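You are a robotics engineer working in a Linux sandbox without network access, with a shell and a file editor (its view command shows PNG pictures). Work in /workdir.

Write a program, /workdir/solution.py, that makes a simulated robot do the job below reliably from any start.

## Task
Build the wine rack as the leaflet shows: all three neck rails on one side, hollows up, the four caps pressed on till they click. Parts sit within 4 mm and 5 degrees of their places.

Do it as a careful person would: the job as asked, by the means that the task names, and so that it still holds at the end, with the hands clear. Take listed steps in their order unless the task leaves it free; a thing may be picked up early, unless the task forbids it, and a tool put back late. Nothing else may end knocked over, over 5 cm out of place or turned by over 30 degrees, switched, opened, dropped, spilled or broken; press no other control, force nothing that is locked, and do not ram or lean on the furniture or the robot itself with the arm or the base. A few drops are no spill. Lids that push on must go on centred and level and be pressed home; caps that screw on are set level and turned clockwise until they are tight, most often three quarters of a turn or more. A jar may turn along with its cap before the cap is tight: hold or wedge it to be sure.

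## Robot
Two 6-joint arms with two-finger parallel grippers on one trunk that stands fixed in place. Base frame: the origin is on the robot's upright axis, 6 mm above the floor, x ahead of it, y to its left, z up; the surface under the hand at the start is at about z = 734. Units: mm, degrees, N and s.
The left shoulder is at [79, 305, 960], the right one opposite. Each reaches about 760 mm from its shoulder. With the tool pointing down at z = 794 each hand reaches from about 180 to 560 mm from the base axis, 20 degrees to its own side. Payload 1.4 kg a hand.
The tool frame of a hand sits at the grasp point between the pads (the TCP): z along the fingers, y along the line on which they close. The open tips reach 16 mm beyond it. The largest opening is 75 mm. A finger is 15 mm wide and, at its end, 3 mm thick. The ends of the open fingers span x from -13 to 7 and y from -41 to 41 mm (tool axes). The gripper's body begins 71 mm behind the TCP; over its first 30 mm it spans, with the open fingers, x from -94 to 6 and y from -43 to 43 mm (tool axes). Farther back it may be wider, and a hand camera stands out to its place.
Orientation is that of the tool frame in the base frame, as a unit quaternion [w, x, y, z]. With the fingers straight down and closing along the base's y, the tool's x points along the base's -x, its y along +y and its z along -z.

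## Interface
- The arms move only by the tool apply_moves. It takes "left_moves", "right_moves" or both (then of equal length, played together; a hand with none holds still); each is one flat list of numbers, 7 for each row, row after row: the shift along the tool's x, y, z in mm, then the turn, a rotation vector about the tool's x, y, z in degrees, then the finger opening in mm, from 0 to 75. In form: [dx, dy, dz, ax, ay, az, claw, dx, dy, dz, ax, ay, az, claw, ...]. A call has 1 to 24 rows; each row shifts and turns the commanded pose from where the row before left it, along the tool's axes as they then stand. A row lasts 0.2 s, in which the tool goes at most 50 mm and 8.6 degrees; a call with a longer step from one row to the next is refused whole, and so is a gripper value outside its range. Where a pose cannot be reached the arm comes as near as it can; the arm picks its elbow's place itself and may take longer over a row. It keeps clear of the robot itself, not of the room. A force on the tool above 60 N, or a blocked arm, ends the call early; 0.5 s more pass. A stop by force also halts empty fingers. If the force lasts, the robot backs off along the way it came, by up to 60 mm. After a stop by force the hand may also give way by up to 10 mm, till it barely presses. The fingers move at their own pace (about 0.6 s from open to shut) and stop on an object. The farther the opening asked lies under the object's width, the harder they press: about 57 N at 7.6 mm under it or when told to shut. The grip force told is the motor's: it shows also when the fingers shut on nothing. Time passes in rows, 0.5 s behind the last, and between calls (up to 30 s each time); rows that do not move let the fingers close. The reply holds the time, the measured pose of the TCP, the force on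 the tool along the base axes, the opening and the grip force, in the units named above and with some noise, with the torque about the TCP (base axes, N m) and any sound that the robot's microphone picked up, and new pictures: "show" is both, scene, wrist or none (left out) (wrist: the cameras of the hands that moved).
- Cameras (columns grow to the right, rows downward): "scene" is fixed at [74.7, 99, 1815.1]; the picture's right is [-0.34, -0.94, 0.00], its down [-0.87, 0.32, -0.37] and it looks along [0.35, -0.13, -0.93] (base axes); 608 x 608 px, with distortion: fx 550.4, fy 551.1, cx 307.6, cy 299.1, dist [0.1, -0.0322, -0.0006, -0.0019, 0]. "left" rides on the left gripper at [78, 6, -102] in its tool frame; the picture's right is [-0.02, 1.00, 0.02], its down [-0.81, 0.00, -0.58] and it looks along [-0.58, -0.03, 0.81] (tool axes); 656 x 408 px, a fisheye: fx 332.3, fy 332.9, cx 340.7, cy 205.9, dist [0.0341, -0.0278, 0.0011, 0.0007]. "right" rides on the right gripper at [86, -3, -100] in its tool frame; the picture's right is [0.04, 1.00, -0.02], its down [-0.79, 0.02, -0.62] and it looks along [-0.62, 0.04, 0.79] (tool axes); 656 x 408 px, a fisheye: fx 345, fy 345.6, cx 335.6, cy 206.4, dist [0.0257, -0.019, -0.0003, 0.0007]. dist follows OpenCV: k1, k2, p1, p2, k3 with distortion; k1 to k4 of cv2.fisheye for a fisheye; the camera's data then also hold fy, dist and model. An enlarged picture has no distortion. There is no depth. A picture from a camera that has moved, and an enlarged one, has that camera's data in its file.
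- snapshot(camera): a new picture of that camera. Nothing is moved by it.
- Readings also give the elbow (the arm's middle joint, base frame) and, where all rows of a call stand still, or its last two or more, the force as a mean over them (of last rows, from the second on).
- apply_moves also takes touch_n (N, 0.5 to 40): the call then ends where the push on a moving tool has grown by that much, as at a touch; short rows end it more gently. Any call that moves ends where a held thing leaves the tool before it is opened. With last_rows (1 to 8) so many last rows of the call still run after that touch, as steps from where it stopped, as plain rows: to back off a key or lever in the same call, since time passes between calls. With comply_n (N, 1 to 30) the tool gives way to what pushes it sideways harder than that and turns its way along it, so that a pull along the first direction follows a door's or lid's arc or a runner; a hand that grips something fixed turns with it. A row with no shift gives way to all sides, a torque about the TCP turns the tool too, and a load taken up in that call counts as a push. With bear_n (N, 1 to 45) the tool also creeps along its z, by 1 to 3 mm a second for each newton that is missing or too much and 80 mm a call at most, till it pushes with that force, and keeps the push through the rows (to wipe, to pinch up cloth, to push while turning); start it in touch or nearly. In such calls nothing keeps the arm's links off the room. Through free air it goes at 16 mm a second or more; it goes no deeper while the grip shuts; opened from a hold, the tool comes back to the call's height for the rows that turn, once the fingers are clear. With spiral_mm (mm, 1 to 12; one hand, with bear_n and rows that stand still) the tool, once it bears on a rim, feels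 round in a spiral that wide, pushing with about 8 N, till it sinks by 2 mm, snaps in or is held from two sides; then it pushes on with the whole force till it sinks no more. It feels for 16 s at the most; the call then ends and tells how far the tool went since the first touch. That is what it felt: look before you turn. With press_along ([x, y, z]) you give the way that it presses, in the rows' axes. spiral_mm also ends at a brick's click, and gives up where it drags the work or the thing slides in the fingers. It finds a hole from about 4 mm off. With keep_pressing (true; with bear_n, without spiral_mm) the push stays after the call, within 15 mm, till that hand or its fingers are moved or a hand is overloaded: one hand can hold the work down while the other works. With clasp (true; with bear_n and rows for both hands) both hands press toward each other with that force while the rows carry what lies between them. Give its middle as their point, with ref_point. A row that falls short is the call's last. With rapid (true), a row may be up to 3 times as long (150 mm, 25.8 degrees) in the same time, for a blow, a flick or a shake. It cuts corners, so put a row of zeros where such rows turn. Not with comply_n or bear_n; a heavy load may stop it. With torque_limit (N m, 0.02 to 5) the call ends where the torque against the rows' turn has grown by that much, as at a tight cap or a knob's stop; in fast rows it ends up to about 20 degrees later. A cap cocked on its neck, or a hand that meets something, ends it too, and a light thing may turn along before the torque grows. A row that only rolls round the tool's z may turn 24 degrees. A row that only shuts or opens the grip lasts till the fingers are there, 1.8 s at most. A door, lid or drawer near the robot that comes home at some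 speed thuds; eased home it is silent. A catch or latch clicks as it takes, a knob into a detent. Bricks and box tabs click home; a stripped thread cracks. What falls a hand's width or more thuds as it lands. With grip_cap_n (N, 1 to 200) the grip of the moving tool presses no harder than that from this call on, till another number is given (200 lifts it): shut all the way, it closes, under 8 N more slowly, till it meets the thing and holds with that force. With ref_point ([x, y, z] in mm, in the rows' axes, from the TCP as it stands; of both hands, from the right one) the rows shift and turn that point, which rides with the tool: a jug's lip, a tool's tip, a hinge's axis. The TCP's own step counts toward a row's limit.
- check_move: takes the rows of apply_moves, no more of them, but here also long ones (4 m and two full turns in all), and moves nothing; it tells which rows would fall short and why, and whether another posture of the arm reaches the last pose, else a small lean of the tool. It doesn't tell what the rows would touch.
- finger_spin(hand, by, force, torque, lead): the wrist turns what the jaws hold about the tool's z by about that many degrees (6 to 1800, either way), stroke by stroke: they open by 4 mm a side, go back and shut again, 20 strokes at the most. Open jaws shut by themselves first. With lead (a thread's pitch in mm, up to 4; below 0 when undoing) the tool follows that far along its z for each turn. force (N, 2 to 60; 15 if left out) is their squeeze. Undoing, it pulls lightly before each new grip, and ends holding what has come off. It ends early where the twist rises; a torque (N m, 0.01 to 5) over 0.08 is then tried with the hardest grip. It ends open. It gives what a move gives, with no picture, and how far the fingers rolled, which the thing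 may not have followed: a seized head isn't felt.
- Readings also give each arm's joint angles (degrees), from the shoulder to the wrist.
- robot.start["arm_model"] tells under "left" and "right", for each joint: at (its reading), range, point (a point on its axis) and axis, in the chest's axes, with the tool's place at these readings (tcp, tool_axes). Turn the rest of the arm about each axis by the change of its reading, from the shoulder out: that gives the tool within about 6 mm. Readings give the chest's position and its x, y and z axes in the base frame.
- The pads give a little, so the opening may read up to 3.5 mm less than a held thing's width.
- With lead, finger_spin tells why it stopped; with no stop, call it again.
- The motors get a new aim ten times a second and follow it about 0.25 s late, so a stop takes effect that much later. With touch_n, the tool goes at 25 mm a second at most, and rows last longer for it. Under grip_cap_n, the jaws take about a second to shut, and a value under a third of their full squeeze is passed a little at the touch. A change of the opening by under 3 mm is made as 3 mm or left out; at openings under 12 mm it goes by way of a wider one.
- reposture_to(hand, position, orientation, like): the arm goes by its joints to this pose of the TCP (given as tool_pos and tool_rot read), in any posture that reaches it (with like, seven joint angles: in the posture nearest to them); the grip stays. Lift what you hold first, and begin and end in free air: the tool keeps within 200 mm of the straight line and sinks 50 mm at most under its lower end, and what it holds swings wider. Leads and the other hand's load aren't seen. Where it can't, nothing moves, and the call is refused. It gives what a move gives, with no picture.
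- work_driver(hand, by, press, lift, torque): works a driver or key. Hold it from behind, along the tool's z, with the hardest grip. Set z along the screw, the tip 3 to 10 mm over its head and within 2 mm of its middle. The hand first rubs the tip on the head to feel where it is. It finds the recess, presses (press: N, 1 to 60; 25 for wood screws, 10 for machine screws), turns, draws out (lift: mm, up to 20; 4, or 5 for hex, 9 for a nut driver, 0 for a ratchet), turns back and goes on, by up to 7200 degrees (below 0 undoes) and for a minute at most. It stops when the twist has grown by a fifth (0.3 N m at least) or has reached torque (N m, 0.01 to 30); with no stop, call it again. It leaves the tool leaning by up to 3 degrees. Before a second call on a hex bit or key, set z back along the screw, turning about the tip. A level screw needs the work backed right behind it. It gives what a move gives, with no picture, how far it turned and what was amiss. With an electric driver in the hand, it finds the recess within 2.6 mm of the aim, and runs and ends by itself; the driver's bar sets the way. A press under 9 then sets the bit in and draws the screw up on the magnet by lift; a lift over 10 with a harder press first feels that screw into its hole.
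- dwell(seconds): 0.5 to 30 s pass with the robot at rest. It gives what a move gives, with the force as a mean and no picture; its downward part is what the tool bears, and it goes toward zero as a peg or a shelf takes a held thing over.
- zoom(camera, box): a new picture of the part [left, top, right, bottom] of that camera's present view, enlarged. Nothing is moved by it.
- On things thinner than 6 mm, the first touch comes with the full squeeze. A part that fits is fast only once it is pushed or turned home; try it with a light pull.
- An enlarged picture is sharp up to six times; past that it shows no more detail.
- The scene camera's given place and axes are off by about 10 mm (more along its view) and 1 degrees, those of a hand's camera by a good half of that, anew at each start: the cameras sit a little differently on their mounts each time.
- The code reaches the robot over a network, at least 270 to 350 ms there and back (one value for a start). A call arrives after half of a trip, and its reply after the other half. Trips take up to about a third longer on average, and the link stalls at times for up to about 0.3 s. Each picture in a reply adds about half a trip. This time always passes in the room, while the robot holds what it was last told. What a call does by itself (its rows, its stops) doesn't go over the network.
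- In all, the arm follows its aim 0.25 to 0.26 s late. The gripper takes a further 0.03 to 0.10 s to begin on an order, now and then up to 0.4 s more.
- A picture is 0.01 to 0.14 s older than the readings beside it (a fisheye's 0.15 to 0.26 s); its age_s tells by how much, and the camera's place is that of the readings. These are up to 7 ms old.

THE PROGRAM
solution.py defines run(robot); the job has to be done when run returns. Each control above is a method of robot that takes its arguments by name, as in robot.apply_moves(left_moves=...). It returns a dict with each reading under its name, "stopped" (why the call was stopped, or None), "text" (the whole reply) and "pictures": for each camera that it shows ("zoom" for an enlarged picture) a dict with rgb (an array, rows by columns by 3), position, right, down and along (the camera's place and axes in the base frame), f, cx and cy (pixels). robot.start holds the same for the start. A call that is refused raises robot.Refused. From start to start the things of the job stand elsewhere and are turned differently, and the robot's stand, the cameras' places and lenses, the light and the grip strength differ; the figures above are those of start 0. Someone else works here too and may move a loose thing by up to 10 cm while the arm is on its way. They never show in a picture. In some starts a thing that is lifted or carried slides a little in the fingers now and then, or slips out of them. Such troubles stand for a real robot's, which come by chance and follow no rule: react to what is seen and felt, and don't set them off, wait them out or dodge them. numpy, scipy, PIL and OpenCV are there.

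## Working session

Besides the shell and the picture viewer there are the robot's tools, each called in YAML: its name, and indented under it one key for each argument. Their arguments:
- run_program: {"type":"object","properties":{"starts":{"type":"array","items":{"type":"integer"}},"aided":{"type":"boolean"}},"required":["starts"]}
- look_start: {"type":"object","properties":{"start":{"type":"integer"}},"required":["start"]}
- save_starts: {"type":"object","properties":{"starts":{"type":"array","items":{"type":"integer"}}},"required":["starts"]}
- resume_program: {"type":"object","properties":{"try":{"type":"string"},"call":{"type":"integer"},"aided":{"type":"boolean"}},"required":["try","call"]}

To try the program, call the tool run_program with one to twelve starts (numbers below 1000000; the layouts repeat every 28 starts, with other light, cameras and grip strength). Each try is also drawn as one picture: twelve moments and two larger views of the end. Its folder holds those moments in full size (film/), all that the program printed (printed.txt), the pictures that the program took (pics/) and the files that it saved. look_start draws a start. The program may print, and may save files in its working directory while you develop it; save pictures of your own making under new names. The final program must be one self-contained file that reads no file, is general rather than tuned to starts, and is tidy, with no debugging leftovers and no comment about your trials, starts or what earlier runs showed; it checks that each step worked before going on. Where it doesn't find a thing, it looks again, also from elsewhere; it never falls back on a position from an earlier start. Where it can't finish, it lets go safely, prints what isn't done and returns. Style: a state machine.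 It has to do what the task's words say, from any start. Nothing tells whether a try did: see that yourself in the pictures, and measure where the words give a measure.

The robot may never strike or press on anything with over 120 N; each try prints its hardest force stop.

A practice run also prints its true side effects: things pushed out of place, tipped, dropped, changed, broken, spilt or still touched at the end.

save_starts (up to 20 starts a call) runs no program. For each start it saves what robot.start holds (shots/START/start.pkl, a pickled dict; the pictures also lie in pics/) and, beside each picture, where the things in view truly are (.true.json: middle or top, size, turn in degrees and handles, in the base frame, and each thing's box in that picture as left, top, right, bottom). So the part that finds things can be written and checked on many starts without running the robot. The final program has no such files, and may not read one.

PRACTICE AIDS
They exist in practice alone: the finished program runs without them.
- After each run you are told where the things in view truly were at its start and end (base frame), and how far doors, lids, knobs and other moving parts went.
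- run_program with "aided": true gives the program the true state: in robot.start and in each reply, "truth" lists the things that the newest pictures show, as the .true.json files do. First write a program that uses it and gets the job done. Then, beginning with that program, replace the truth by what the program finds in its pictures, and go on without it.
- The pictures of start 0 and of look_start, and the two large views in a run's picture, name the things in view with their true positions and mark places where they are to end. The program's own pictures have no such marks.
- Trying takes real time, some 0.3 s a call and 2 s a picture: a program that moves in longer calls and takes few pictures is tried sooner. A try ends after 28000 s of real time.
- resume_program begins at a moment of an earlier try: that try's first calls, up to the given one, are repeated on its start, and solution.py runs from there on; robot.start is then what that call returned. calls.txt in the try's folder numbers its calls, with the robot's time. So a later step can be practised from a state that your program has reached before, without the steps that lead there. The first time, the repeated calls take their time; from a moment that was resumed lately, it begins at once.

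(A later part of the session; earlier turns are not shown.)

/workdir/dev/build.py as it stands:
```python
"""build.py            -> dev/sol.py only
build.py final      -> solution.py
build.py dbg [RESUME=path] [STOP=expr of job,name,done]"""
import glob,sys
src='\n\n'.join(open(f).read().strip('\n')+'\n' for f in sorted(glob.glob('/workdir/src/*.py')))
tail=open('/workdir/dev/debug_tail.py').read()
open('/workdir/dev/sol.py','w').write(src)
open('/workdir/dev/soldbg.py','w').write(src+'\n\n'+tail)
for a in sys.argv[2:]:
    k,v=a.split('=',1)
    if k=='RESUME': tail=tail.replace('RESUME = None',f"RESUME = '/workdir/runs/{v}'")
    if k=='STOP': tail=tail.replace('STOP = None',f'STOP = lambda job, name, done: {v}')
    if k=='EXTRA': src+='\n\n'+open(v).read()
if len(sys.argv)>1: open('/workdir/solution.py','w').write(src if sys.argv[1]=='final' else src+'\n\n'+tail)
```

run_program:
  starts: [239,240,241,242,243,244,245,246,247,248,249,250]

```text
start 239: the program ran to its end; ended at 1892 s after 764 calls; force stops 0; side effects: none; picture: runs/042_start239/film.png
truly, at the start (base frame, mm): wine rack base middle [427.0, 40.0, 774.0], turned 83.0 degrees; neck rail middle [604.0, 400.0, 752.0], turned -79.0 degrees; bottle rail middle [472.0, 404.0, 752.0], turned -95.0 degrees; rack upright middle [470.0, -166.0, 809.0], turned 147.0 degrees; rack upright middle [492.0, -197.0, 809.0], turned -163.0 degrees; rack upright middle [476.0, -249.0, 809.0], turned 155.0 degrees; rack upright middle [463.0, -319.0, 809.0], turned -102.0 degrees; neck rail middle [340.0, 377.0, 752.0], turned -94.0 degrees; bottle rail middle [535.0, 377.0, 752.0], turned -91.0 degrees; rack upright middle [530.0, -150.0, 809.0], turned -109.0 degrees; rack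 upright middle [533.0, -198.0, 809.0], turned 33.0 degrees; rack upright middle [543.0, -296.0, 809.0], turned 79.0 degrees; rack upright middle [537.0, -354.0, 809.0], turned -155.0 degrees; neck rail middle [421.0, 385.0, 752.0], turned -99.0 degrees; bottle rail middle [286.0, 406.0, 752.0], turned -99.0 degrees; side tie middle [349.0, -217.0, 740.0], turned 60.0 degrees
truly, at the end (base frame, mm): wine rack base middle [374.0, 65.0, 774.0], turned 110.0 degrees; neck rail middle [452.0, 93.0, 988.0], turned -70.0 degrees; bottle rail middle [295.0, 38.0, 988.0], turned 109.0 degrees; rack upright middle [413.0, 204.0, 855.0], turned -150.0 degrees; rack upright middle [492.0, -17.0, 855.0], turned -142.0 degrees; rack upright middle [334.0, -73.0, 855.0], turned -57.0 degrees; neck rail middle [453.0, 93.0, 879.0], turned 110.0 degrees; bottle rail middle [295.0, 38.0, 879.0], turned 110.0 degrees; rack upright middle [491.0, -17.0, 964.0], turned -100.0 degrees; rack upright middle [413.0, 203.0, 964.0], turned 79.0 degrees; rack upright middle [256.0, 147.0, 964.0], turned 147.0 degrees; rack upright middle [334.0, -73.0, 964.0], turned -123.0 degrees; neck rail middle [452.0, 94.0, 771.0], turned 109.0 degrees; bottle rail middle [295.0, 37.0, 771.0], turned 109.0 degrees; side tie middle [334.0, 175.0, 1012.0], turned -161.0 degrees; side tie middle [412.0, -45.0, 1012.0], turned -161.0 degrees
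Trouble: the bottle rail does not go on.
Trouble: the bottle rail does not go on.
The rack is built.

start 240: the program ran to its end; ended at 1848 s after 751 calls; force stops 0; side effects: none; picture: runs/042_start240/film.png
truly, at the start (base frame, mm): wine rack base middle [371.0, 195.0, 787.0], turned 174.0 degrees; neck rail middle [422.0, 505.0, 766.0], turned 96.0 degrees; bottle rail middle [242.0, 516.0, 766.0], turned 88.0 degrees; rack upright middle [347.0, -62.0, 821.0], turned -119.0 degrees; rack upright middle [347.0, -122.0, 821.0], turned -125.0 degrees; rack upright middle [346.0, -182.0, 821.0], turned -171.0 degrees; rack upright middle [339.0, -224.0, 821.0], turned -99.0 degrees; neck rail middle [310.0, 472.0, 766.0], turned -85.0 degrees; bottle rail middle [482.0, 445.0, 766.0], turned -92.0 degrees; rack upright middle [419.0, -82.0, 821.0], turned -34.0 degrees; rack upright middle [407.0, -138.0, 821.0], turned -141.0 degrees; rack upright middle [395.0, -171.0, 821.0], turned -178.0 degrees; rack upright middle [411.0, -224.0, 821.0], turned 5.0 degrees; neck rail middle [363.0, 496.0, 766.0], turned -86.0 degrees; bottle rail middle [555.0, 480.0, 766.0], turned -102.0 degrees; side tie middle [178.0, -109.0, 755.0], turned -94.0 degrees
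truly, at the end (base frame, mm): wine rack base middle [391.0, 177.0, 787.0], turned 141.0 degrees; neck rail middle [441.0, 240.0, 993.0], turned -39.0 degrees; bottle rail middle [340.0, 115.0, 889.0], turned -39.0 degrees; rack upright middle [355.0, 311.0, 866.0], turned -78.0 degrees; rack upright middle [529.0, 168.0, 866.0], turned -83.0 degrees; rack upright middle [253.0, 187.0, 866.0], turned -91.0 degrees; rack upright middle [426.0, 44.0, 866.0], turned -83.0 degrees; neck rail middle [442.0, 239.0, 784.0], turned 141.0 degrees; bottle rail middle [340.0, 115.0, 784.0], turned 141.0 degrees; rack upright middle [528.0, 168.0, 970.0], turned 2.0 degrees; rack upright middle [354.0, 311.0, 970.0], turned -86.0 degrees; rack upright middle [252.0, 186.0, 970.0], turned -159.0 degrees; rack upright middle [426.0, 44.0, 970.0], turned 25.0 degrees; neck rail middle [442.0, 240.0, 889.0], turned 141.0 degrees; bottle rail middle [339.0, 115.0, 993.0], turned 141.0 degrees; side tie middle [304.0, 249.0, 1016.0], turned -129.0 degrees
Trouble: stopped in row 6 (left hand): the held thing left the tool; the commanded pose is now the measured one.
The rack is built.

start 241: the program ran to its end; ended at 2181 s after 860 calls; force stops 0; side effects: none; picture: runs/042_start241/film.png
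truly, at the start (base frame, mm): wine rack base middle [396.0, 225.0, 773.0], turned -92.0 degrees; neck rail middle [199.0, 464.0, 753.0], turned -79.0 degrees; bottle rail middle [362.0, 506.0, 753.0], turned -90.0 degrees; rack upright middle [437.0, 33.0, 806.0], turned 152.0 degrees; rack upright middle [426.0, -17.0, 806.0], turned -117.0 degrees; rack upright middle [407.0, -70.0, 806.0], turned -1.0 degrees; rack upright middle [414.0, -128.0, 806.0], turned -160.0 degrees; neck rail middle [506.0, 545.0, 753.0], turned 104.0 degrees; bottle rail middle [433.0, 545.0, 753.0], turned -76.0 degrees; rack upright middle [488.0, 1.0, 806.0], turned -49.0 degrees; rack upright middle [470.0, -69.0, 806.0], turned -73.0 degrees; rack upright middle [472.0, -122.0, 806.0], turned 156.0 degrees; rack upright middle [447.0, -162.0, 806.0], turned 124.0 degrees; neck rail middle [319.0, 498.0, 753.0], turned -87.0 degrees; bottle rail middle [254.0, 519.0, 753.0], turned -82.0 degrees; side tie middle [291.0, -136.0, 743.0], turned -100.0 degrees
truly, at the end (base frame, mm): wine rack base middle [362.0, 182.0, 773.0], turned -55.0 degrees; neck rail middle [423.0, 226.0, 969.0], turned 125.0 degrees; bottle rail middle [299.0, 138.0, 870.0], turned 125.0 degrees; rack upright middle [486.0, 139.0, 848.0], turned 176.0 degrees; rack upright middle [362.0, 313.0, 848.0], turned -82.0 degrees; rack upright middle [238.0, 225.0, 848.0], turned 36.0 degrees; rack upright middle [361.0, 51.0, 848.0], turned -139.0 degrees; neck rail middle [424.0, 226.0, 870.0], turned -55.0 degrees; bottle rail middle [299.0, 138.0, 969.0], turned 125.0 degrees; rack upright middle [486.0, 139.0, 947.0], turned -22.0 degrees; rack upright middle [362.0, 313.0, 947.0], turned -45.0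 degrees; rack upright middle [360.0, 51.0, 947.0], turned 167.0 degrees; rack upright middle [237.0, 225.0, 947.0], turned 163.0 degrees; neck rail middle [424.0, 226.0, 771.0], turned 125.0 degrees; bottle rail middle [300.0, 137.0, 771.0], turned 125.0 degrees; side tie middle [299.0, 269.0, 991.0], turned 35.0 degrees
Trouble: stopped in row 11 (left hand): the held thing left the tool; the commanded pose is now the measured one.
The rack is built.

start 242: the program ran to its end; ended at 1799 s after 732 calls; force stops 0; side effects: none; picture: runs/042_start242/film.png
truly, at the start (base frame, mm): wine rack base middle [430.0, 109.0, 769.0], turned -88.0 degrees; neck rail middle [533.0, 414.0, 749.0], turned 68.0 degrees; bottle rail middle [456.0, 435.0, 749.0], turned -106.0 degrees; rack upright middle [504.0, -105.0, 803.0], turned 152.0 degrees; rack upright middle [485.0, -179.0, 803.0], turned -126.0 degrees; rack upright middle [494.0, -232.0, 803.0], turned 9.0 degrees; rack upright middle [475.0, -263.0, 803.0], turned -93.0 degrees; neck rail middle [343.0, 435.0, 749.0], turned -95.0 degrees; bottle rail middle [609.0, 345.0, 749.0], turned -96.0 degrees; rack upright middle [558.0, -118.0, 803.0], turned -173.0 degrees; rack upright middle [535.0, -152.0, 803.0], turned -151.0 degrees; rack upright middle [546.0, -198.0, 803.0], turned -125.0 degrees; rack upright middle [546.0, -280.0, 803.0], turned 86.0 degrees; neck rail middle [392.0, 416.0, 749.0], turned -95.0 degrees; bottle rail middle [278.0, 383.0, 749.0], turned -99.0 degrees; side tie middle [253.0, -180.0, 738.0], turned -98.0 degrees
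truly, at the end (base frame, mm): wine rack base middle [373.0, 120.0, 769.0], turned -67.0 degrees; neck rail middle [447.0, 151.0, 974.0], turned -67.0 degrees; bottle rail middle [299.0, 90.0, 870.0], turned 113.0 degrees; rack upright middle [404.0, 254.0, 847.0], turned -171.0 degrees; rack upright middle [490.0, 48.0, 847.0], turned -113.0 degrees; rack upright middle [257.0, 193.0, 847.0], turned 73.0 degrees; rack upright middle [342.0, -13.0, 847.0], turned -99.0 degrees; neck rail middle [447.0, 151.0, 870.0], turned 113.0 degrees; bottle rail middle [299.0, 90.0, 766.0], turned -67.0 degrees; rack upright middle [404.0, 254.0, 951.0], turned -126.0 degrees; rack upright middle [490.0, 48.0, 951.0], turned -130.0 degrees; rack upright middle [257.0, 193.0, 951.0], turned -64.0 degrees; rack upright middle [342.0, -13.0, 951.0], turned 133.0 degrees; neck rail middle [447.0, 151.0, 766.0], turned 112.0 degrees; bottle rail middle [300.0, 90.0, 974.0], turned 112.0 degrees; side tie middle [331.0, 224.0, 997.0], turned 22.0 degrees
Trouble: the bottle rail does not go on.
Trouble: the bottle rail does not go on.
Trouble: there is no clear way for the arm.
The rack is built.

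start 243: the program ran to its end; ended at 1874 s after 731 calls; force stops 0; side effects: none; picture: runs/042_start243/film.png
truly, at the start (base frame, mm): wine rack base middle [340.0, 229.0, 782.0], turned -79.0 degrees; neck rail middle [188.0, 266.0, 761.0], turned 96.0 degrees; bottle rail middle [398.0, 542.0, 761.0], turned -87.0 degrees; rack upright middle [392.0, 35.0, 817.0], turned 68.0 degrees; rack upright middle [409.0, -24.0, 817.0], turned 150.0 degrees; rack upright middle [431.0, -64.0, 817.0], turned 74.0 degrees; rack upright middle [443.0, -142.0, 817.0], turned -148.0 degrees; neck rail middle [329.0, 571.0, 761.0], turned -79.0 degrees; bottle rail middle [174.0, 559.0, 761.0], turned -67.0 degrees; rack upright middle [455.0, 54.0, 817.0], turned -71.0 degrees; rack upright middle [470.0, -22.0, 817.0], turned -4.0 degrees; rack upright middle [472.0, -67.0, 817.0], turned -67.0 degrees; rack upright middle [485.0, -124.0, 817.0], turned 117.0 degrees; neck rail middle [458.0, 492.0, 761.0], turned -80.0 degrees; bottle rail middle [274.0, 523.0, 761.0], turned 101.0 degrees; side tie middle [250.0, -57.0, 749.0], turned -88.0 degrees
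truly, at the end (base frame, mm): wine rack base middle [340.0, 229.0, 782.0], turned -79.0 degrees; neck rail middle [421.0, 245.0, 779.0], turned 101.0 degrees; bottle rail middle [260.0, 213.0, 885.0], turned 101.0 degrees; rack upright middle [237.0, 325.0, 862.0], turned 165.0 degrees; rack upright middle [398.0, 357.0, 862.0], turned -172.0 degrees; rack upright middle [443.0, 132.0, 862.0], turned 79.0 degrees; rack upright middle [282.0, 100.0, 862.0], turned -100.0 degrees; neck rail middle [420.0, 245.0, 992.0], turned -79.0 degrees; bottle rail middle [259.0, 212.0, 992.0], turned 101.0 degrees; rack upright middle [237.0, 325.0, 968.0], turned -45.0 degrees; rack upright middle [398.0, 358.0, 968.0], turned 26.0 degrees; rack upright middle [443.0, 132.0, 968.0], turned -59.0 degrees; rack upright middle [282.0, 100.0, 968.0], turned 156.0 degrees; neck rail middle [421.0, 245.0, 885.0], turned 101.0 degrees; bottle rail middle [260.0, 213.0, 779.0], turned -79.0 degrees; side tie middle [317.0, 341.0, 1016.0], turned 12.0 degrees
The rack is built.

start 244: the program ran to its end; ended at 1719 s after 674 calls; force stops 0; side effects: none; picture: runs/042_start244/film.png
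truly, at the start (base frame, mm): wine rack base middle [436.0, 154.0, 768.0], turned -77.0 degrees; neck rail middle [252.0, 442.0, 749.0], turned -88.0 degrees; bottle rail middle [451.0, 438.0, 749.0], turned -89.0 degrees; rack upright middle [412.0, -66.0, 800.0], turned 66.0 degrees; rack upright middle [409.0, -103.0, 800.0], turned -5.0 degrees; rack upright middle [409.0, -178.0, 800.0], turned -77.0 degrees; rack upright middle [408.0, -233.0, 800.0], turned -37.0 degrees; neck rail middle [319.0, 458.0, 749.0], turned -96.0 degrees; bottle rail middle [494.0, 496.0, 749.0], turned -90.0 degrees; rack upright middle [458.0, -60.0, 800.0], turned -90.0 degrees; rack upright middle [452.0, -103.0, 800.0], turned -126.0 degrees; rack upright middle [451.0, -202.0, 800.0], turned 66.0 degrees; rack upright middle [448.0, -240.0, 800.0], turned -90.0 degrees; neck rail middle [380.0, 461.0, 749.0], turned -106.0 degrees; bottle rail middle [548.0, 487.0, 749.0], turned -86.0 degrees; side tie middle [270.0, -131.0, 739.0], turned -82.0 degrees
truly, at the end (base frame, mm): wine rack base middle [435.0, 154.0, 768.0], turned -77.0 degrees; neck rail middle [508.0, 171.0, 862.0], turned 103.0 degrees; bottle rail middle [363.0, 138.0, 862.0], turned 103.0 degrees; rack upright middle [484.0, 272.0, 841.0], turned 113.0 degrees; rack upright middle [340.0, 239.0, 841.0], turned 30.0 degrees; rack upright middle [386.0, 36.0, 841.0], turned -75.0 degrees; rack upright middle [531.0, 69.0, 841.0], turned -7.0 degrees; neck rail middle [508.0, 171.0, 766.0], turned 103.0 degrees; bottle rail middle [363.0, 138.0, 766.0], turned 103.0 degrees; rack upright middle [484.0, 272.0, 938.0], turned -65.0 degrees; rack upright middle [339.0, 239.0, 937.0], turned -106.0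 degrees; rack upright middle [386.0, 36.0, 938.0], turned 39.0 degrees; rack upright middle [531.0, 69.0, 938.0], turned -55.0 degrees; neck rail middle [507.0, 171.0, 959.0], turned 103.0 degrees; bottle rail middle [363.0, 138.0, 959.0], turned 103.0 degrees; side tie middle [412.0, 256.0, 980.0], turned 13.0 degrees
The rack is built.

start 245: the program ran to its end; ended at 239 s after 77 calls; force stops 0; side effects: none; picture: runs/042_start245/film.png
truly, at the start (base frame, mm): wine rack base middle [342.0, 223.0, 778.0], turned -180.0 degrees; neck rail middle [337.0, 609.0, 758.0], turned 100.0 degrees; bottle rail middle [385.0, 593.0, 758.0], turned -83.0 degrees; rack upright middle [401.0, 20.0, 810.0], turned 118.0 degrees; rack upright middle [422.0, -8.0, 810.0], turned 134.0 degrees; rack upright middle [425.0, -78.0, 810.0], turned -8.0 degrees; rack upright middle [426.0, -116.0, 810.0], turned 46.0 degrees; neck rail middle [235.0, 586.0, 758.0], turned -69.0 degrees; bottle rail middle [180.0, 583.0, 758.0], turned 108.0 degrees; rack upright middle [477.0, 21.0, 810.0], turned -148.0 degrees; rack upright middle [469.0, -36.0, 810.0], turned 63.0 degrees; rack upright middle [485.0, -69.0, 810.0], turned -160.0 degrees; rack upright middle [478.0, -107.0, 810.0], turned 155.0 degrees; neck rail middle [304.0, 535.0, 758.0], turned -81.0 degrees; bottle rail middle [461.0, 606.0, 758.0], turned -73.0 degrees; side tie middle [267.0, -175.0, 748.0], turned -75.0 degrees
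truly, at the end (base frame, mm): wine rack base middle [342.0, 223.0, 778.0], turned -180.0 degrees; neck rail middle [337.0, 609.0, 758.0], turned 100.0 degrees; bottle rail middle [385.0, 593.0, 758.0], turned -83.0 degrees; rack upright middle [401.0, 20.0, 810.0], turned 118.0 degrees; rack upright middle [422.0, -8.0, 810.0], turned 134.0 degrees; rack upright middle [425.0, -78.0, 810.0], turned -8.0 degrees; rack upright middle [426.0, -116.0, 810.0], turned 46.0 degrees; neck rail middle [235.0, 586.0, 758.0], turned -69.0 degrees; bottle rail middle [180.0, 583.0, 758.0], turned 108.0 degrees; rack upright middle [477.0, 21.0, 810.0], turned -148.0 degrees; rack upright middle [469.0, -36.0, 810.0], turned 63.0 degrees; rack upright middle [485.0, -69.0, 810.0], turned -160.0 degrees; rack upright middle [478.0, -107.0, 810.0], turned 155.0 degrees; neck rail middle [304.0, 535.0, 758.0], turned -81.0 degrees; bottle rail middle [461.0, 606.0, 758.0], turned -73.0 degrees; side tie middle [267.0, -175.0, 748.0], turned -75.0 degrees
Trouble: the base does not show.
Trouble: something holds up the right hand.
Trouble: the base does not show.
Not fitted: 3 x neck rail, 3 x bottle rail, 4 x lower upright, 4 x upper upright, 2 x side tie, 4 x cap.

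start 246: the program ran to its end; ended at 2242 s after 885 calls; force stops 0; side effects: none; picture: runs/042_start246/film.png
truly, at the start (base frame, mm): wine rack base middle [474.0, 76.0, 770.0], turned -2.0 degrees; neck rail middle [294.0, 236.0, 751.0], turned -93.0 degrees; bottle rail middle [533.0, 403.0, 751.0], turned -96.0 degrees; rack upright middle [448.0, -122.0, 802.0], turned 92.0 degrees; rack upright middle [444.0, -179.0, 802.0], turned -91.0 degrees; rack upright middle [475.0, -201.0, 802.0], turned -42.0 degrees; rack upright middle [448.0, -260.0, 802.0], turned -146.0 degrees; neck rail middle [649.0, 378.0, 751.0], turned 73.0 degrees; bottle rail middle [582.0, 338.0, 751.0], turned -111.0 degrees; rack upright middle [501.0, -116.0, 802.0], turned -130.0 degrees; rack upright middle [503.0, -151.0, 802.0], turned -133.0 degrees; rack upright middle [518.0, -233.0, 802.0], turned -115.0 degrees; rack upright middle [509.0, -292.0, 802.0], turned -93.0 degrees; neck rail middle [470.0, 361.0, 751.0], turned 93.0 degrees; bottle rail middle [416.0, 417.0, 751.0], turned 90.0 degrees; side tie middle [252.0, -356.0, 740.0], turned -104.0 degrees
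truly, at the end (base frame, mm): wine rack base middle [397.0, 107.0, 770.0], turned -37.0 degrees; neck rail middle [352.0, 47.0, 962.0], turned -37.0 degrees; bottle rail middle [442.0, 167.0, 865.0], turned 143.0 degrees; rack upright middle [526.0, 104.0, 843.0], turned 124.0 degrees; rack upright middle [358.0, 230.0, 843.0], turned -50.0 degrees; rack upright middle [436.0, -16.0, 843.0], turned -13.0 degrees; rack upright middle [268.0, 110.0, 843.0], turned -86.0 degrees; neck rail middle [352.0, 47.0, 768.0], turned 143.0 degrees; bottle rail middle [442.0, 167.0, 962.0], turned 143.0 degrees; rack upright middle [526.0, 104.0, 941.0], turned -109.0 degrees; rack upright middle [358.0, 230.0, 941.0], turned -86.0 degrees; rack upright middle [436.0, -16.0, 941.0], turned -87.0 degrees; rack upright middle [269.0, 110.0, 941.0], turned -41.0 degrees; neck rail middle [352.0, 47.0, 865.0], turned -37.0 degrees; bottle rail middle [442.0, 167.0, 768.0], turned -37.0 degrees; side tie middle [481.0, 44.0, 984.0], turned 53.0 degrees
Trouble: stopped in row 5 (left hand): the held thing left the tool; the commanded pose is now the measured one.
Trouble: the side tie does not go on.
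Trouble: the side tie does not go on.
Trouble: the side tie does not go on.
The rack is built.

start 247: the program ran to its end; ended at 1948 s after 773 calls; force stops 0; side effects: none; picture: runs/042_start247/film.png
truly, at the start (base frame, mm): wine rack base middle [531.0, 77.0, 776.0], turned 92.0 degrees; neck rail middle [245.0, 303.0, 753.0], turned 99.0 degrees; bottle rail middle [415.0, 431.0, 753.0], turned -80.0 degrees; rack upright middle [567.0, -119.0, 813.0], turned 57.0 degrees; rack upright middle [559.0, -164.0, 813.0], turned 29.0 degrees; rack upright middle [568.0, -266.0, 813.0], turned 80.0 degrees; rack upright middle [562.0, -314.0, 813.0], turned -87.0 degrees; neck rail middle [545.0, 444.0, 753.0], turned -89.0 degrees; bottle rail middle [499.0, 386.0, 753.0], turned -91.0 degrees; rack upright middle [636.0, -121.0, 813.0], turned -161.0 degrees; rack upright middle [621.0, -202.0, 813.0], turned -163.0 degrees; rack upright middle [633.0, -251.0, 813.0], turned 14.0 degrees; rack upright middle [628.0, -293.0, 813.0], turned -142.0 degrees; neck rail middle [375.0, 410.0, 753.0], turned -81.0 degrees; bottle rail middle [292.0, 395.0, 753.0], turned -84.0 degrees; side tie middle [350.0, -259.0, 741.0], turned -88.0 degrees
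truly, at the end (base frame, mm): wine rack base middle [371.0, 43.0, 776.0], turned 107.0 degrees; neck rail middle [454.0, 68.0, 773.0], turned 107.0 degrees; bottle rail middle [288.0, 18.0, 885.0], turned 107.0 degrees; rack upright middle [420.0, 183.0, 860.0], turned 113.0 degrees; rack upright middle [489.0, -48.0, 860.0], turned 35.0 degrees; rack upright middle [323.0, -98.0, 860.0], turned -67.0 degrees; neck rail middle [454.0, 67.0, 998.0], turned 106.0 degrees; bottle rail middle [288.0, 17.0, 998.0], turned 107.0 degrees; rack upright middle [419.0, 183.0, 973.0], turned -125.0 degrees; rack upright middle [488.0, -49.0, 973.0], turned -154.0 degrees; rack upright middle [323.0, -99.0, 973.0], turned -121.0 degrees; neck rail middle [454.0, 67.0, 885.0], turned 107.0 degrees; bottle rail middle [289.0, 18.0, 773.0], turned 107.0 degrees; side tie middle [337.0, 159.0, 1023.0], turned 17.0 degrees; side tie middle [405.0, -73.0, 1023.0], turned 17.0 degrees; end cap middle [254.0, 134.0, 1041.0], turned 121.0 degrees
The rack is built.

start 248: the program ran to its end; ended at 2105 s after 831 calls; force stops 0; side effects: none; picture: runs/042_start248/film.png
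truly, at the start (base frame, mm): wine rack base middle [483.0, 60.0, 770.0], turned 110.0 degrees; neck rail middle [318.0, 81.0, 748.0], turned -82.0 degrees; bottle rail middle [423.0, 348.0, 748.0], turned -84.0 degrees; rack upright middle [509.0, -132.0, 805.0], turned -134.0 degrees; rack upright middle [496.0, -209.0, 805.0], turned -138.0 degrees; rack upright middle [495.0, -250.0, 805.0], turned 147.0 degrees; rack upright middle [500.0, -304.0, 805.0], turned 76.0 degrees; neck rail middle [368.0, 453.0, 748.0], turned -88.0 degrees; bottle rail middle [540.0, 430.0, 748.0], turned -87.0 degrees; rack upright middle [561.0, -118.0, 805.0], turned 148.0 degrees; rack upright middle [579.0, -219.0, 805.0], turned -15.0 degrees; rack upright middle [582.0, -271.0, 805.0], turned -157.0 degrees; rack upright middle [561.0, -321.0, 805.0], turned -137.0 degrees; neck rail middle [495.0, 380.0, 748.0], turned -85.0 degrees; bottle rail middle [645.0, 413.0, 748.0], turned -105.0 degrees; side tie middle [344.0, -277.0, 737.0], turned -89.0 degrees
truly, at the end (base frame, mm): wine rack base middle [420.0, 41.0, 770.0], turned 111.0 degrees; neck rail middle [497.0, 72.0, 874.0], turned -69.0 degrees; bottle rail middle [343.0, 12.0, 874.0], turned 111.0 degrees; rack upright middle [539.0, -36.0, 850.0], turned -124.0 degrees; rack upright middle [455.0, 179.0, 850.0], turned -161.0 degrees; rack upright middle [385.0, -96.0, 850.0], turned 99.0 degrees; neck rail middle [497.0, 71.0, 981.0], turned 111.0 degrees; bottle rail middle [343.0, 12.0, 981.0], turned 111.0 degrees; rack upright middle [455.0, 179.0, 957.0], turned 172.0 degrees; rack upright middle [538.0, -36.0, 957.0], turned 11.0 degrees; neck rail middle [497.0, 71.0, 767.0], turned 111.0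 degrees; bottle rail middle [344.0, 11.0, 767.0], turned 111.0 degrees; side tie middle [462.0, -66.0, 1005.0], turned -159.0 degrees; side tie middle [378.0, 149.0, 1005.0], turned 21.0 degrees; end cap middle [302.0, 119.0, 1023.0], turned 33.0 degrees; end cap middle [385.0, -96.0, 1023.0], turned -50.0 degrees
Trouble: the neck rail or the rack does not show where it should.
The rack is built.

start 249: the program ran to its end; ended at 2140 s after 832 calls; force stops 0; side effects: none; picture: runs/042_start249/film.png
truly, at the start (base frame, mm): wine rack base middle [478.0, 85.0, 779.0], turned -177.0 degrees; neck rail middle [631.0, 365.0, 757.0], turned -105.0 degrees; bottle rail middle [330.0, 447.0, 757.0], turned -96.0 degrees; rack upright middle [441.0, -132.0, 814.0], turned 43.0 degrees; rack upright middle [461.0, -162.0, 814.0], turned 159.0 degrees; rack upright middle [443.0, -223.0, 814.0], turned -157.0 degrees; rack upright middle [438.0, -288.0, 814.0], turned 118.0 degrees; neck rail middle [539.0, 382.0, 757.0], turned -104.0 degrees; bottle rail middle [585.0, 408.0, 757.0], turned -103.0 degrees; rack upright middle [502.0, -129.0, 814.0], turned 38.0 degrees; rack upright middle [517.0, -176.0, 814.0], turned -89.0 degrees; rack upright middle [503.0, -255.0, 814.0], turned 48.0 degrees; rack upright middle [497.0, -292.0, 814.0], turned -92.0 degrees; neck rail middle [459.0, 335.0, 757.0], turned 75.0 degrees; bottle rail middle [399.0, 389.0, 757.0], turned -96.0 degrees; side tie middle [273.0, 66.0, 746.0], turned 79.0 degrees
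truly, at the end (base frame, mm): wine rack base middle [371.0, 66.0, 779.0], turned -162.0 degrees; neck rail middle [397.0, -14.0, 884.0], turned 18.0 degrees; bottle rail middle [345.0, 145.0, 884.0], turned -162.0 degrees; rack upright middle [507.0, 22.0, 860.0], turned 169.0 degrees; rack upright middle [286.0, -49.0, 860.0], turned 179.0 degrees; neck rail middle [397.0, -13.0, 991.0], turned 18.0 degrees; bottle rail middle [346.0, 145.0, 991.0], turned -162.0 degrees; rack upright middle [507.0, 23.0, 968.0], turned 58.0 degrees; rack upright middle [235.0, 109.0, 968.0], turned -39.0 degrees; rack upright middle [287.0, -49.0, 968.0], turned -47.0 degrees; neck rail middle [397.0, -13.0, 776.0], turned 18.0 degrees; bottle rail middle [345.0, 145.0, 776.0], turned -162.0 degrees; side tie middle [261.0, 30.0, 1015.0], turned 108.0 degrees; side tie middle [482.0, 102.0, 1015.0], turned 108.0 degrees; end cap middle [507.0, 23.0, 1033.0], turned 135.0 degrees; end cap middle [236.0, 109.0, 1033.0], turned -57.0 degrees
Trouble: there is no clear way for the arm.
The rack is built.

start 250: the program ran to its end; ended at 2303 s after 879 calls; force stops 0; side effects: none; picture: runs/042_start250/film.png
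truly, at the start (base frame, mm): wine rack base middle [427.0, 146.0, 771.0], turned -72.0 degrees; neck rail middle [164.0, 364.0, 749.0], turned -79.0 degrees; bottle rail middle [229.0, 434.0, 749.0], turned 106.0 degrees; rack upright middle [445.0, -96.0, 808.0], turned -95.0 degrees; rack upright middle [473.0, -133.0, 808.0], turned -143.0 degrees; rack upright middle [506.0, -218.0, 808.0], turned 81.0 degrees; rack upright middle [538.0, -244.0, 808.0], turned 39.0 degrees; neck rail middle [332.0, 475.0, 749.0], turned 102.0 degrees; bottle rail middle [388.0, 473.0, 749.0], turned -73.0 degrees; rack upright middle [500.0, -43.0, 808.0], turned 88.0 degrees; rack upright middle [521.0, -85.0, 808.0], turned -42.0 degrees; rack upright middle [546.0, -169.0, 808.0], turned -176.0 degrees; rack upright middle [589.0, -227.0, 808.0], turned -129.0 degrees; neck rail middle [278.0, 457.0, 749.0], turned -74.0 degrees; bottle rail middle [456.0, 560.0, 749.0], turned -69.0 degrees; side tie middle [256.0, -88.0, 737.0], turned -76.0 degrees
truly, at the end (base frame, mm): wine rack base middle [364.0, 144.0, 771.0], turned -75.0 degrees; neck rail middle [447.0, 166.0, 768.0], turned 105.0 degrees; bottle rail middle [281.0, 123.0, 879.0], turned -75.0 degrees; rack upright middle [415.0, 282.0, 855.0], turned -48.0 degrees; rack upright middle [250.0, 239.0, 855.0], turned -109.0 degrees; rack upright middle [477.0, 51.0, 855.0], turned 151.0 degrees; rack upright middle [311.0, 7.0, 855.0], turned 67.0 degrees; neck rail middle [446.0, 166.0, 879.0], turned -75.0 degrees; bottle rail middle [281.0, 123.0, 991.0], turned 105.0 degrees; rack upright middle [416.0, 282.0, 966.0], turned 138.0 degrees; rack upright middle [478.0, 51.0, 966.0], turned -27.0 degrees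; rack upright middle [312.0, 7.0, 966.0], turned -139.0 degrees; rack upright middle [250.0, 239.0, 966.0], turned -71.0 degrees; neck rail middle [447.0, 166.0, 991.0], turned 105.0 degrees; bottle rail middle [281.0, 122.0, 768.0], turned 105.0 degrees; side tie middle [333.0, 261.0, 1015.0], turned 15.0 degrees
Trouble: the neck rail does not go on.
Trouble: the neck rail does not go on.
Trouble: the neck rail does not go on.
Trouble: something holds up the left hand.
Trouble: something holds up the left hand.
Trouble: the neck rail does not go on.
The rack is built.
```

View /workdir/runs/042_start245/film.png

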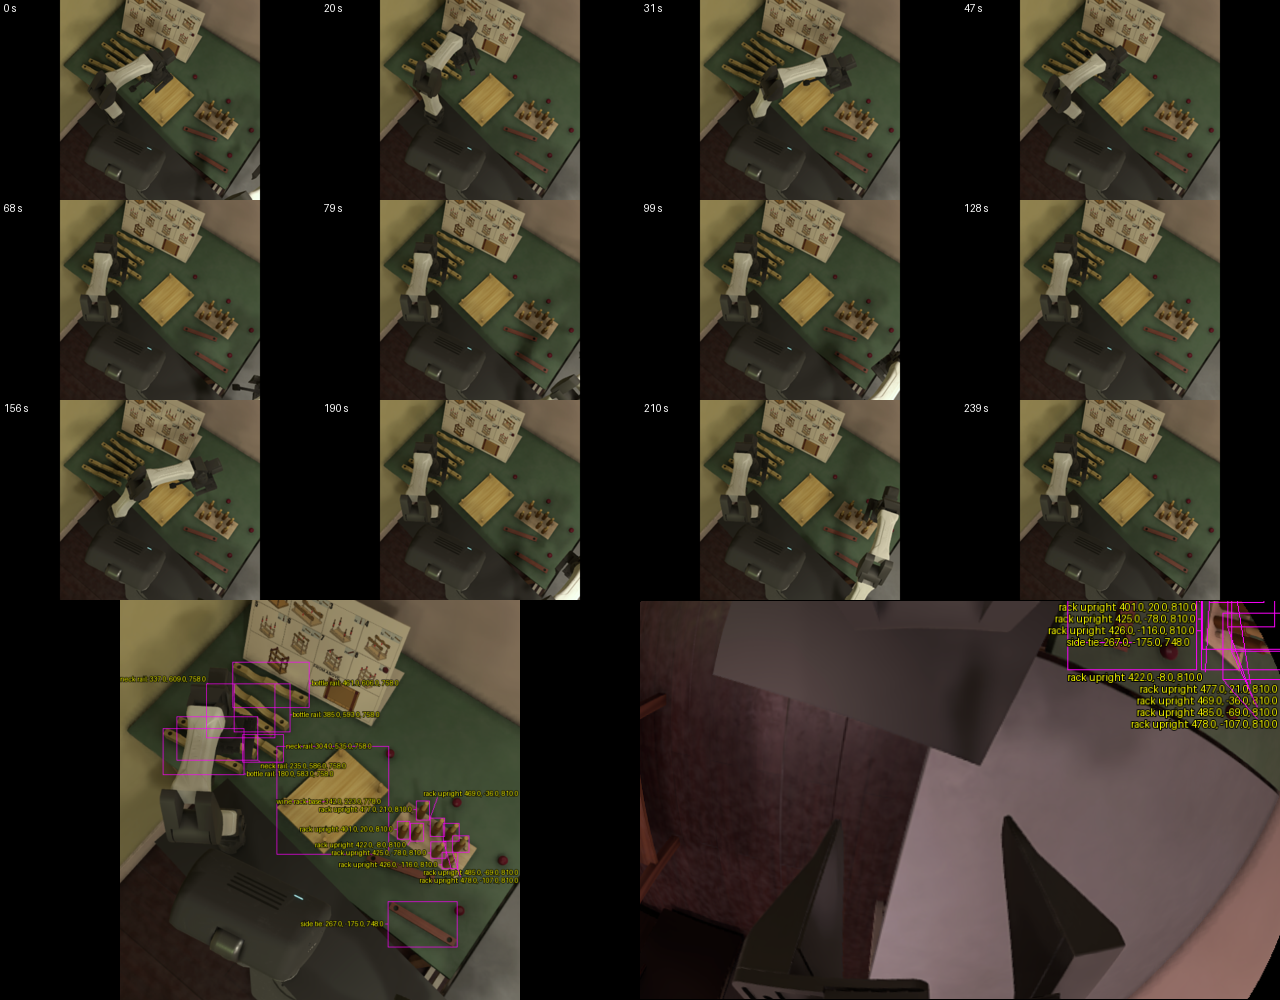

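```bash
cd /workdir; ls runs/042_start245 runs/042_start245/pics | head -120 | tr '\n' ' '; head -c 1500 runs/042_start245/calls.txt; cat dev/t59.py; cat dev/rt.py
```

```text
runs/042_start245: calls.txt film film.png pics printed.txt solution.py  runs/042_start245/pics: 000_left.json 000_left.png 000_right.json 000_right.png 000_scene.json 000_scene.png 005_left.json 005_left.png 008_left.json 008_left.png 011_left.json 011_left.png 014_left.json 014_left.png 016_left.json 016_left.png 019_left.json 019_left.png 022_left.json 022_left.png 026_left.json 026_left.png 032_right.json 032_right.png 034_right.json 034_right.png 037_right.json 037_right.png 040_right.json 040_right.png 043_right.json 043_right.png 046_right.json 046_right.png 049_right.json 049_right.png 052_right.json 052_right.png 061_left.json 061_left.png 063_left.json 063_left.png 066_left.json 066_left.png 068_left.json 068_left.png 071_left.json 071_left.png 073_left.json 073_left.png 076_left.json 076_left.png 078_left.json 078_left.png 085_right.json 085_right.png 087_right.json 087_right.png 090_right.json 090_right.png 092_right.json 092_right.png 095_right.json 095_right.png 097_right.json 097_right.png 099_right.json 099_right.png 102_right.json 102_right.png 1 3.3 s apply_moves
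2 6.7 s apply_moves
3 9.5 s apply_moves
4 10.7 s apply_moves
5 14.3 s apply_moves
6 15.5 s apply_moves
7 19.6 s apply_moves
8 20.8 s apply_moves
9 25.1 s apply_moves
10 26.4 s apply_moves
11 29.9 s apply_moves
12 31.1 s apply_moves
13 35.3 s apply_moves
14 36.5 s apply_moves
15 40.5 s apply_moves
16 41.7 s apply_moves
17 47.1 s apply_moves
18 48.3 s apply_moves
19 52.3 s apply_moves
20 56.3 s apply_moves
21 61.7 s apply_moves
22 62.9 s apply_moves
23 66.5 s apply_moves
24 67.7 s apply_moves
25 71.7 s apply_moves
26 72.9 s apply_moves
27 77.3 s apply_moves
28 78.5 s apply_moves
29 82.1 s apply_moves
30 83.3 s apply_moves
31 87.5 s apply_moves
32 88.8 s apply_moves
33 92.7 s apply_moves
34 94.0 s apply_moves
35 99.3 s apply_moves
36 100.5 s apply_moves
37 104.5 s apply_moves
38 109.9 s apply_moves
39 128.2 s apply_moves
40 131.2 s apply_moves
41 135.6 s apply_moves
42 136.8 s apply_moves
43 140.4 s apply_moves
44 141.6 s apply_moves
45 145.6 s apply_moves
46 146.8 s apply_moves
47 151.2 s apply_moves
48 152.4 s apply_moves
49 156.2 s apply_moves
50 157.4 s apply_moves
51 161.6 s apply_moves
52 162.8 s apply_moves
53 166.8 s apply_moves
54 168.0 s apply_moves
55 173.6 s apply_moves
56 174.8 s apply_moves
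57 179.0 s apply_moves
58 183.0 s apply_moves
59 186.4 s apply_moves
60 189.7 s apply_moves
61 190.9 s apply_moves
62 194.5 s apply_moves
63 195.7 s apply_moves
64 199.7 s apply_moves
65 200.9 s apply_moves
66 205.2 s apply_moves
67 206.5 s apply_moves
68 210from rt import *
import sys,time
for run in sum((runs(p) for p in sys.argv[1:]),[]):
    t=time.time();w,room,R=resurvey(run)
    if not w: print(run,'NO BASE');continue
    sort_uprights(w)
    T,s=truth(int(run.split('start')[1]))
    near=[min(w.parts,key=lambda p:norm((w.pose(p)-t_)[:2,3])) for k,t_ in T]
    d=max(norm((w.pose(p)-t_)[:2,3]) for p,(k,t_) in zip(near,T))
    print(run,len(w.parts),lacking(w,KIT),gauge(w,run),d.round(1),''.join(p.kind[0] for p in near),f'{time.time()-t:.0f}s',flush=True)
# tools for runs made with the debug tail
from tools import *
import glob,soldbg,sol
from PIL import Image
np.set_printoptions(suppress=True,precision=2,linewidth=200,floatmode='maxprec')
def rec(run):
    st,R=pickle.load(open(f'/workdir/runs/{run}/rec.pkl','rb'));return {r[0]:r for r in R}
def ck(run,n):
    f=[f for f in sorted(glob.glob(f'/workdir/runs/{run}/ck*.pkl')) if int(f.split('/ck')[1][:4])<=n][-1]
    class U(pickle.Unpickler):
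        def persistent_load(s,name): return getattr(sol,name)
    job=Job.__new__(Job);job.__dict__=U(open(f,'rb')).load()
    job.planner.room=Room.__new__(Room);job.planner.room.__dict__=pickle.loads(soldbg._zl.decompress(open(f'/workdir/runs/{run}/room.pkl','rb').read()))
    return job
def getview(run,R,n,off=0):
    r=R[n][3];side=list(r['pictures'])[0]
    fs=sorted(glob.glob(f'/workdir/runs/{run}/pics/*.png'),key=lambda f:int(f.split('/')[-1].split('_')[0]));ks=[k for k in R if R[k][3]['pictures']]
    f=fs[ks.index(n)-len(ks)];assert side in f
    return View(side,{**r['pictures'][side],'rgb':np.array(Image.open(f).convert('RGB'))},r)
def show(run,ns,z=1.2,cols=2,off=0):
    R=rec(run);ims=[]
    for n in ns:
        n,c=n if isinstance(n,tuple) else (n,n)
        w=ck(run,c).world;v=getview(run,R,n,off);w.readings[v.side]=v.reading;w.prepare(v);ims.append(draw(w,v,z))
    mont(ims,'/workdir/v/a.png',cols,1,ns)
def raw(f):
    class U(pickle.Unpickler):
        def persistent_load(s,name): return getattr(sol,name)
    return U(open(f,'rb')).load()
def cks(run,state): return [(int(f.split('/ck')[1][:4]),f) for f in sorted(glob.glob(f'/workdir/runs/{run}/ck*_{state}.pkl'))]
def runs(p): return [r.split('/')[-1] for r in sorted(glob.glob(f'/workdir/runs/{p}*'))]
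def drawf(w,v,z=1.5,box=None):
    o=w.outline(v);off,tr=v.edges_across(o.uv,o.direction,3);f=((np.abs(off)<1.3)&(tr>.2)).any(1)
    im=drawo(v.rgb,o.uv[f],o.direction[f],z)
    for u in o.uv[~f]: cv2.circle(im,tuple(((u+.5)*z).astype(int)),2,(255,0,0),-1)
    return im if box is None else np.ascontiguousarray(im[int(box[1]*z):int(box[3]*z),int(box[0]*z):int(box[2]*z)])
def refit(run,n,c=None):
    R=rec(run);j=ck(run,c or n-1);w=j.world;v=getview(run,R,n);w.moved(v.side,v.reading);w.prepare(v);w.loosen(j.base,ON_TABLE);w.observe(v);return w,v,j
def resurvey(run):
    st,R=pickle.load(open(f'/workdir/runs/{run}/rec.pkl','rb'));R={r[0]:r for r in R}
    w=World({s:read_pose(st,s) for s in SIDES});V=[getview(run,R,n) for n in R if n<=37 and R[n][3]['pictures']]
    calibrate_cameras(w,V);base=find_base(w,V)
    if not base: return None,None,R
    room=find_parts(w,V)
    for v in V: w.observe(v)
    for s in SIDES: w.moved(s,read_pose(R[37][3],s))
    return w,room,R
def gauge(w,run):
    T,s=truth(int(run.split('start')[1]))
    P=np.array([places_of(w,k).mean(0) for k in (RAILS,('base',),UPRIGHTS)]);Q=np.array([np.mean([t[:2,3] for k,t in T if k in ks],0) for ks in (RAILS,('base',),UPRIGHTS)])
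    p,q=(P-P.mean(0))@[1,1j],(Q-Q.mean(0))@[1,1j];a=np.degrees(np.angle((q*p.conj()).sum()))
    return np.r_[Q.mean(0)-P.mean(0),T[0][1][2,3]+.8-w.table,a]
```

```bash
cd /workdir; cp solution.py dev/final_042.py; python dev/build.py dbg 'STOP=name in ("choose","report")'
```

```text
(no output)
```

run_program:
  starts: [245]

```text
start 245: the program ran to its end; ended at 237 s after 77 calls; force stops 0; side effects: none; picture: runs/043_start245/film.png
truly, at the start (base frame, mm): wine rack base middle [342.0, 223.0, 778.0], turned -180.0 degrees; neck rail middle [337.0, 609.0, 758.0], turned 100.0 degrees; bottle rail middle [385.0, 593.0, 758.0], turned -83.0 degrees; rack upright middle [401.0, 20.0, 810.0], turned 118.0 degrees; rack upright middle [422.0, -8.0, 810.0], turned 134.0 degrees; rack upright middle [425.0, -78.0, 810.0], turned -8.0 degrees; rack upright middle [426.0, -116.0, 810.0], turned 46.0 degrees; neck rail middle [235.0, 586.0, 758.0], turned -69.0 degrees; bottle rail middle [180.0, 583.0, 758.0], turned 108.0 degrees; rack upright middle [477.0, 21.0, 810.0], turned -148.0 degrees; rack upright middle [469.0, -36.0, 810.0], turned 63.0 degrees; rack upright middle [485.0, -69.0, 810.0], turned -160.0 degrees; rack upright middle [478.0, -107.0, 810.0], turned 155.0 degrees; neck rail middle [304.0, 535.0, 758.0], turned -81.0 degrees; bottle rail middle [461.0, 606.0, 758.0], turned -73.0 degrees; side tie middle [267.0, -175.0, 748.0], turned -75.0 degrees
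truly, at the end (base frame, mm): wine rack base middle [342.0, 223.0, 778.0], turned -180.0 degrees; neck rail middle [337.0, 609.0, 758.0], turned 100.0 degrees; bottle rail middle [385.0, 593.0, 758.0], turned -83.0 degrees; rack upright middle [401.0, 20.0, 810.0], turned 118.0 degrees; rack upright middle [422.0, -8.0, 810.0], turned 134.0 degrees; rack upright middle [425.0, -78.0, 810.0], turned -8.0 degrees; rack upright middle [426.0, -116.0, 810.0], turned 46.0 degrees; neck rail middle [235.0, 586.0, 758.0], turned -69.0 degrees; bottle rail middle [180.0, 583.0, 758.0], turned 108.0 degrees; rack upright middle [477.0, 21.0, 810.0], turned -148.0 degrees; rack upright middle [469.0, -36.0, 810.0], turned 63.0 degrees; rack upright middle [485.0, -69.0, 810.0], turned -160.0 degrees; rack upright middle [478.0, -107.0, 810.0], turned 155.0 degrees; neck rail middle [304.0, 535.0, 758.0], turned -81.0 degrees; bottle rail middle [461.0, 606.0, 758.0], turned -73.0 degrees; side tie middle [267.0, -175.0, 748.0], turned -75.0 degrees
```

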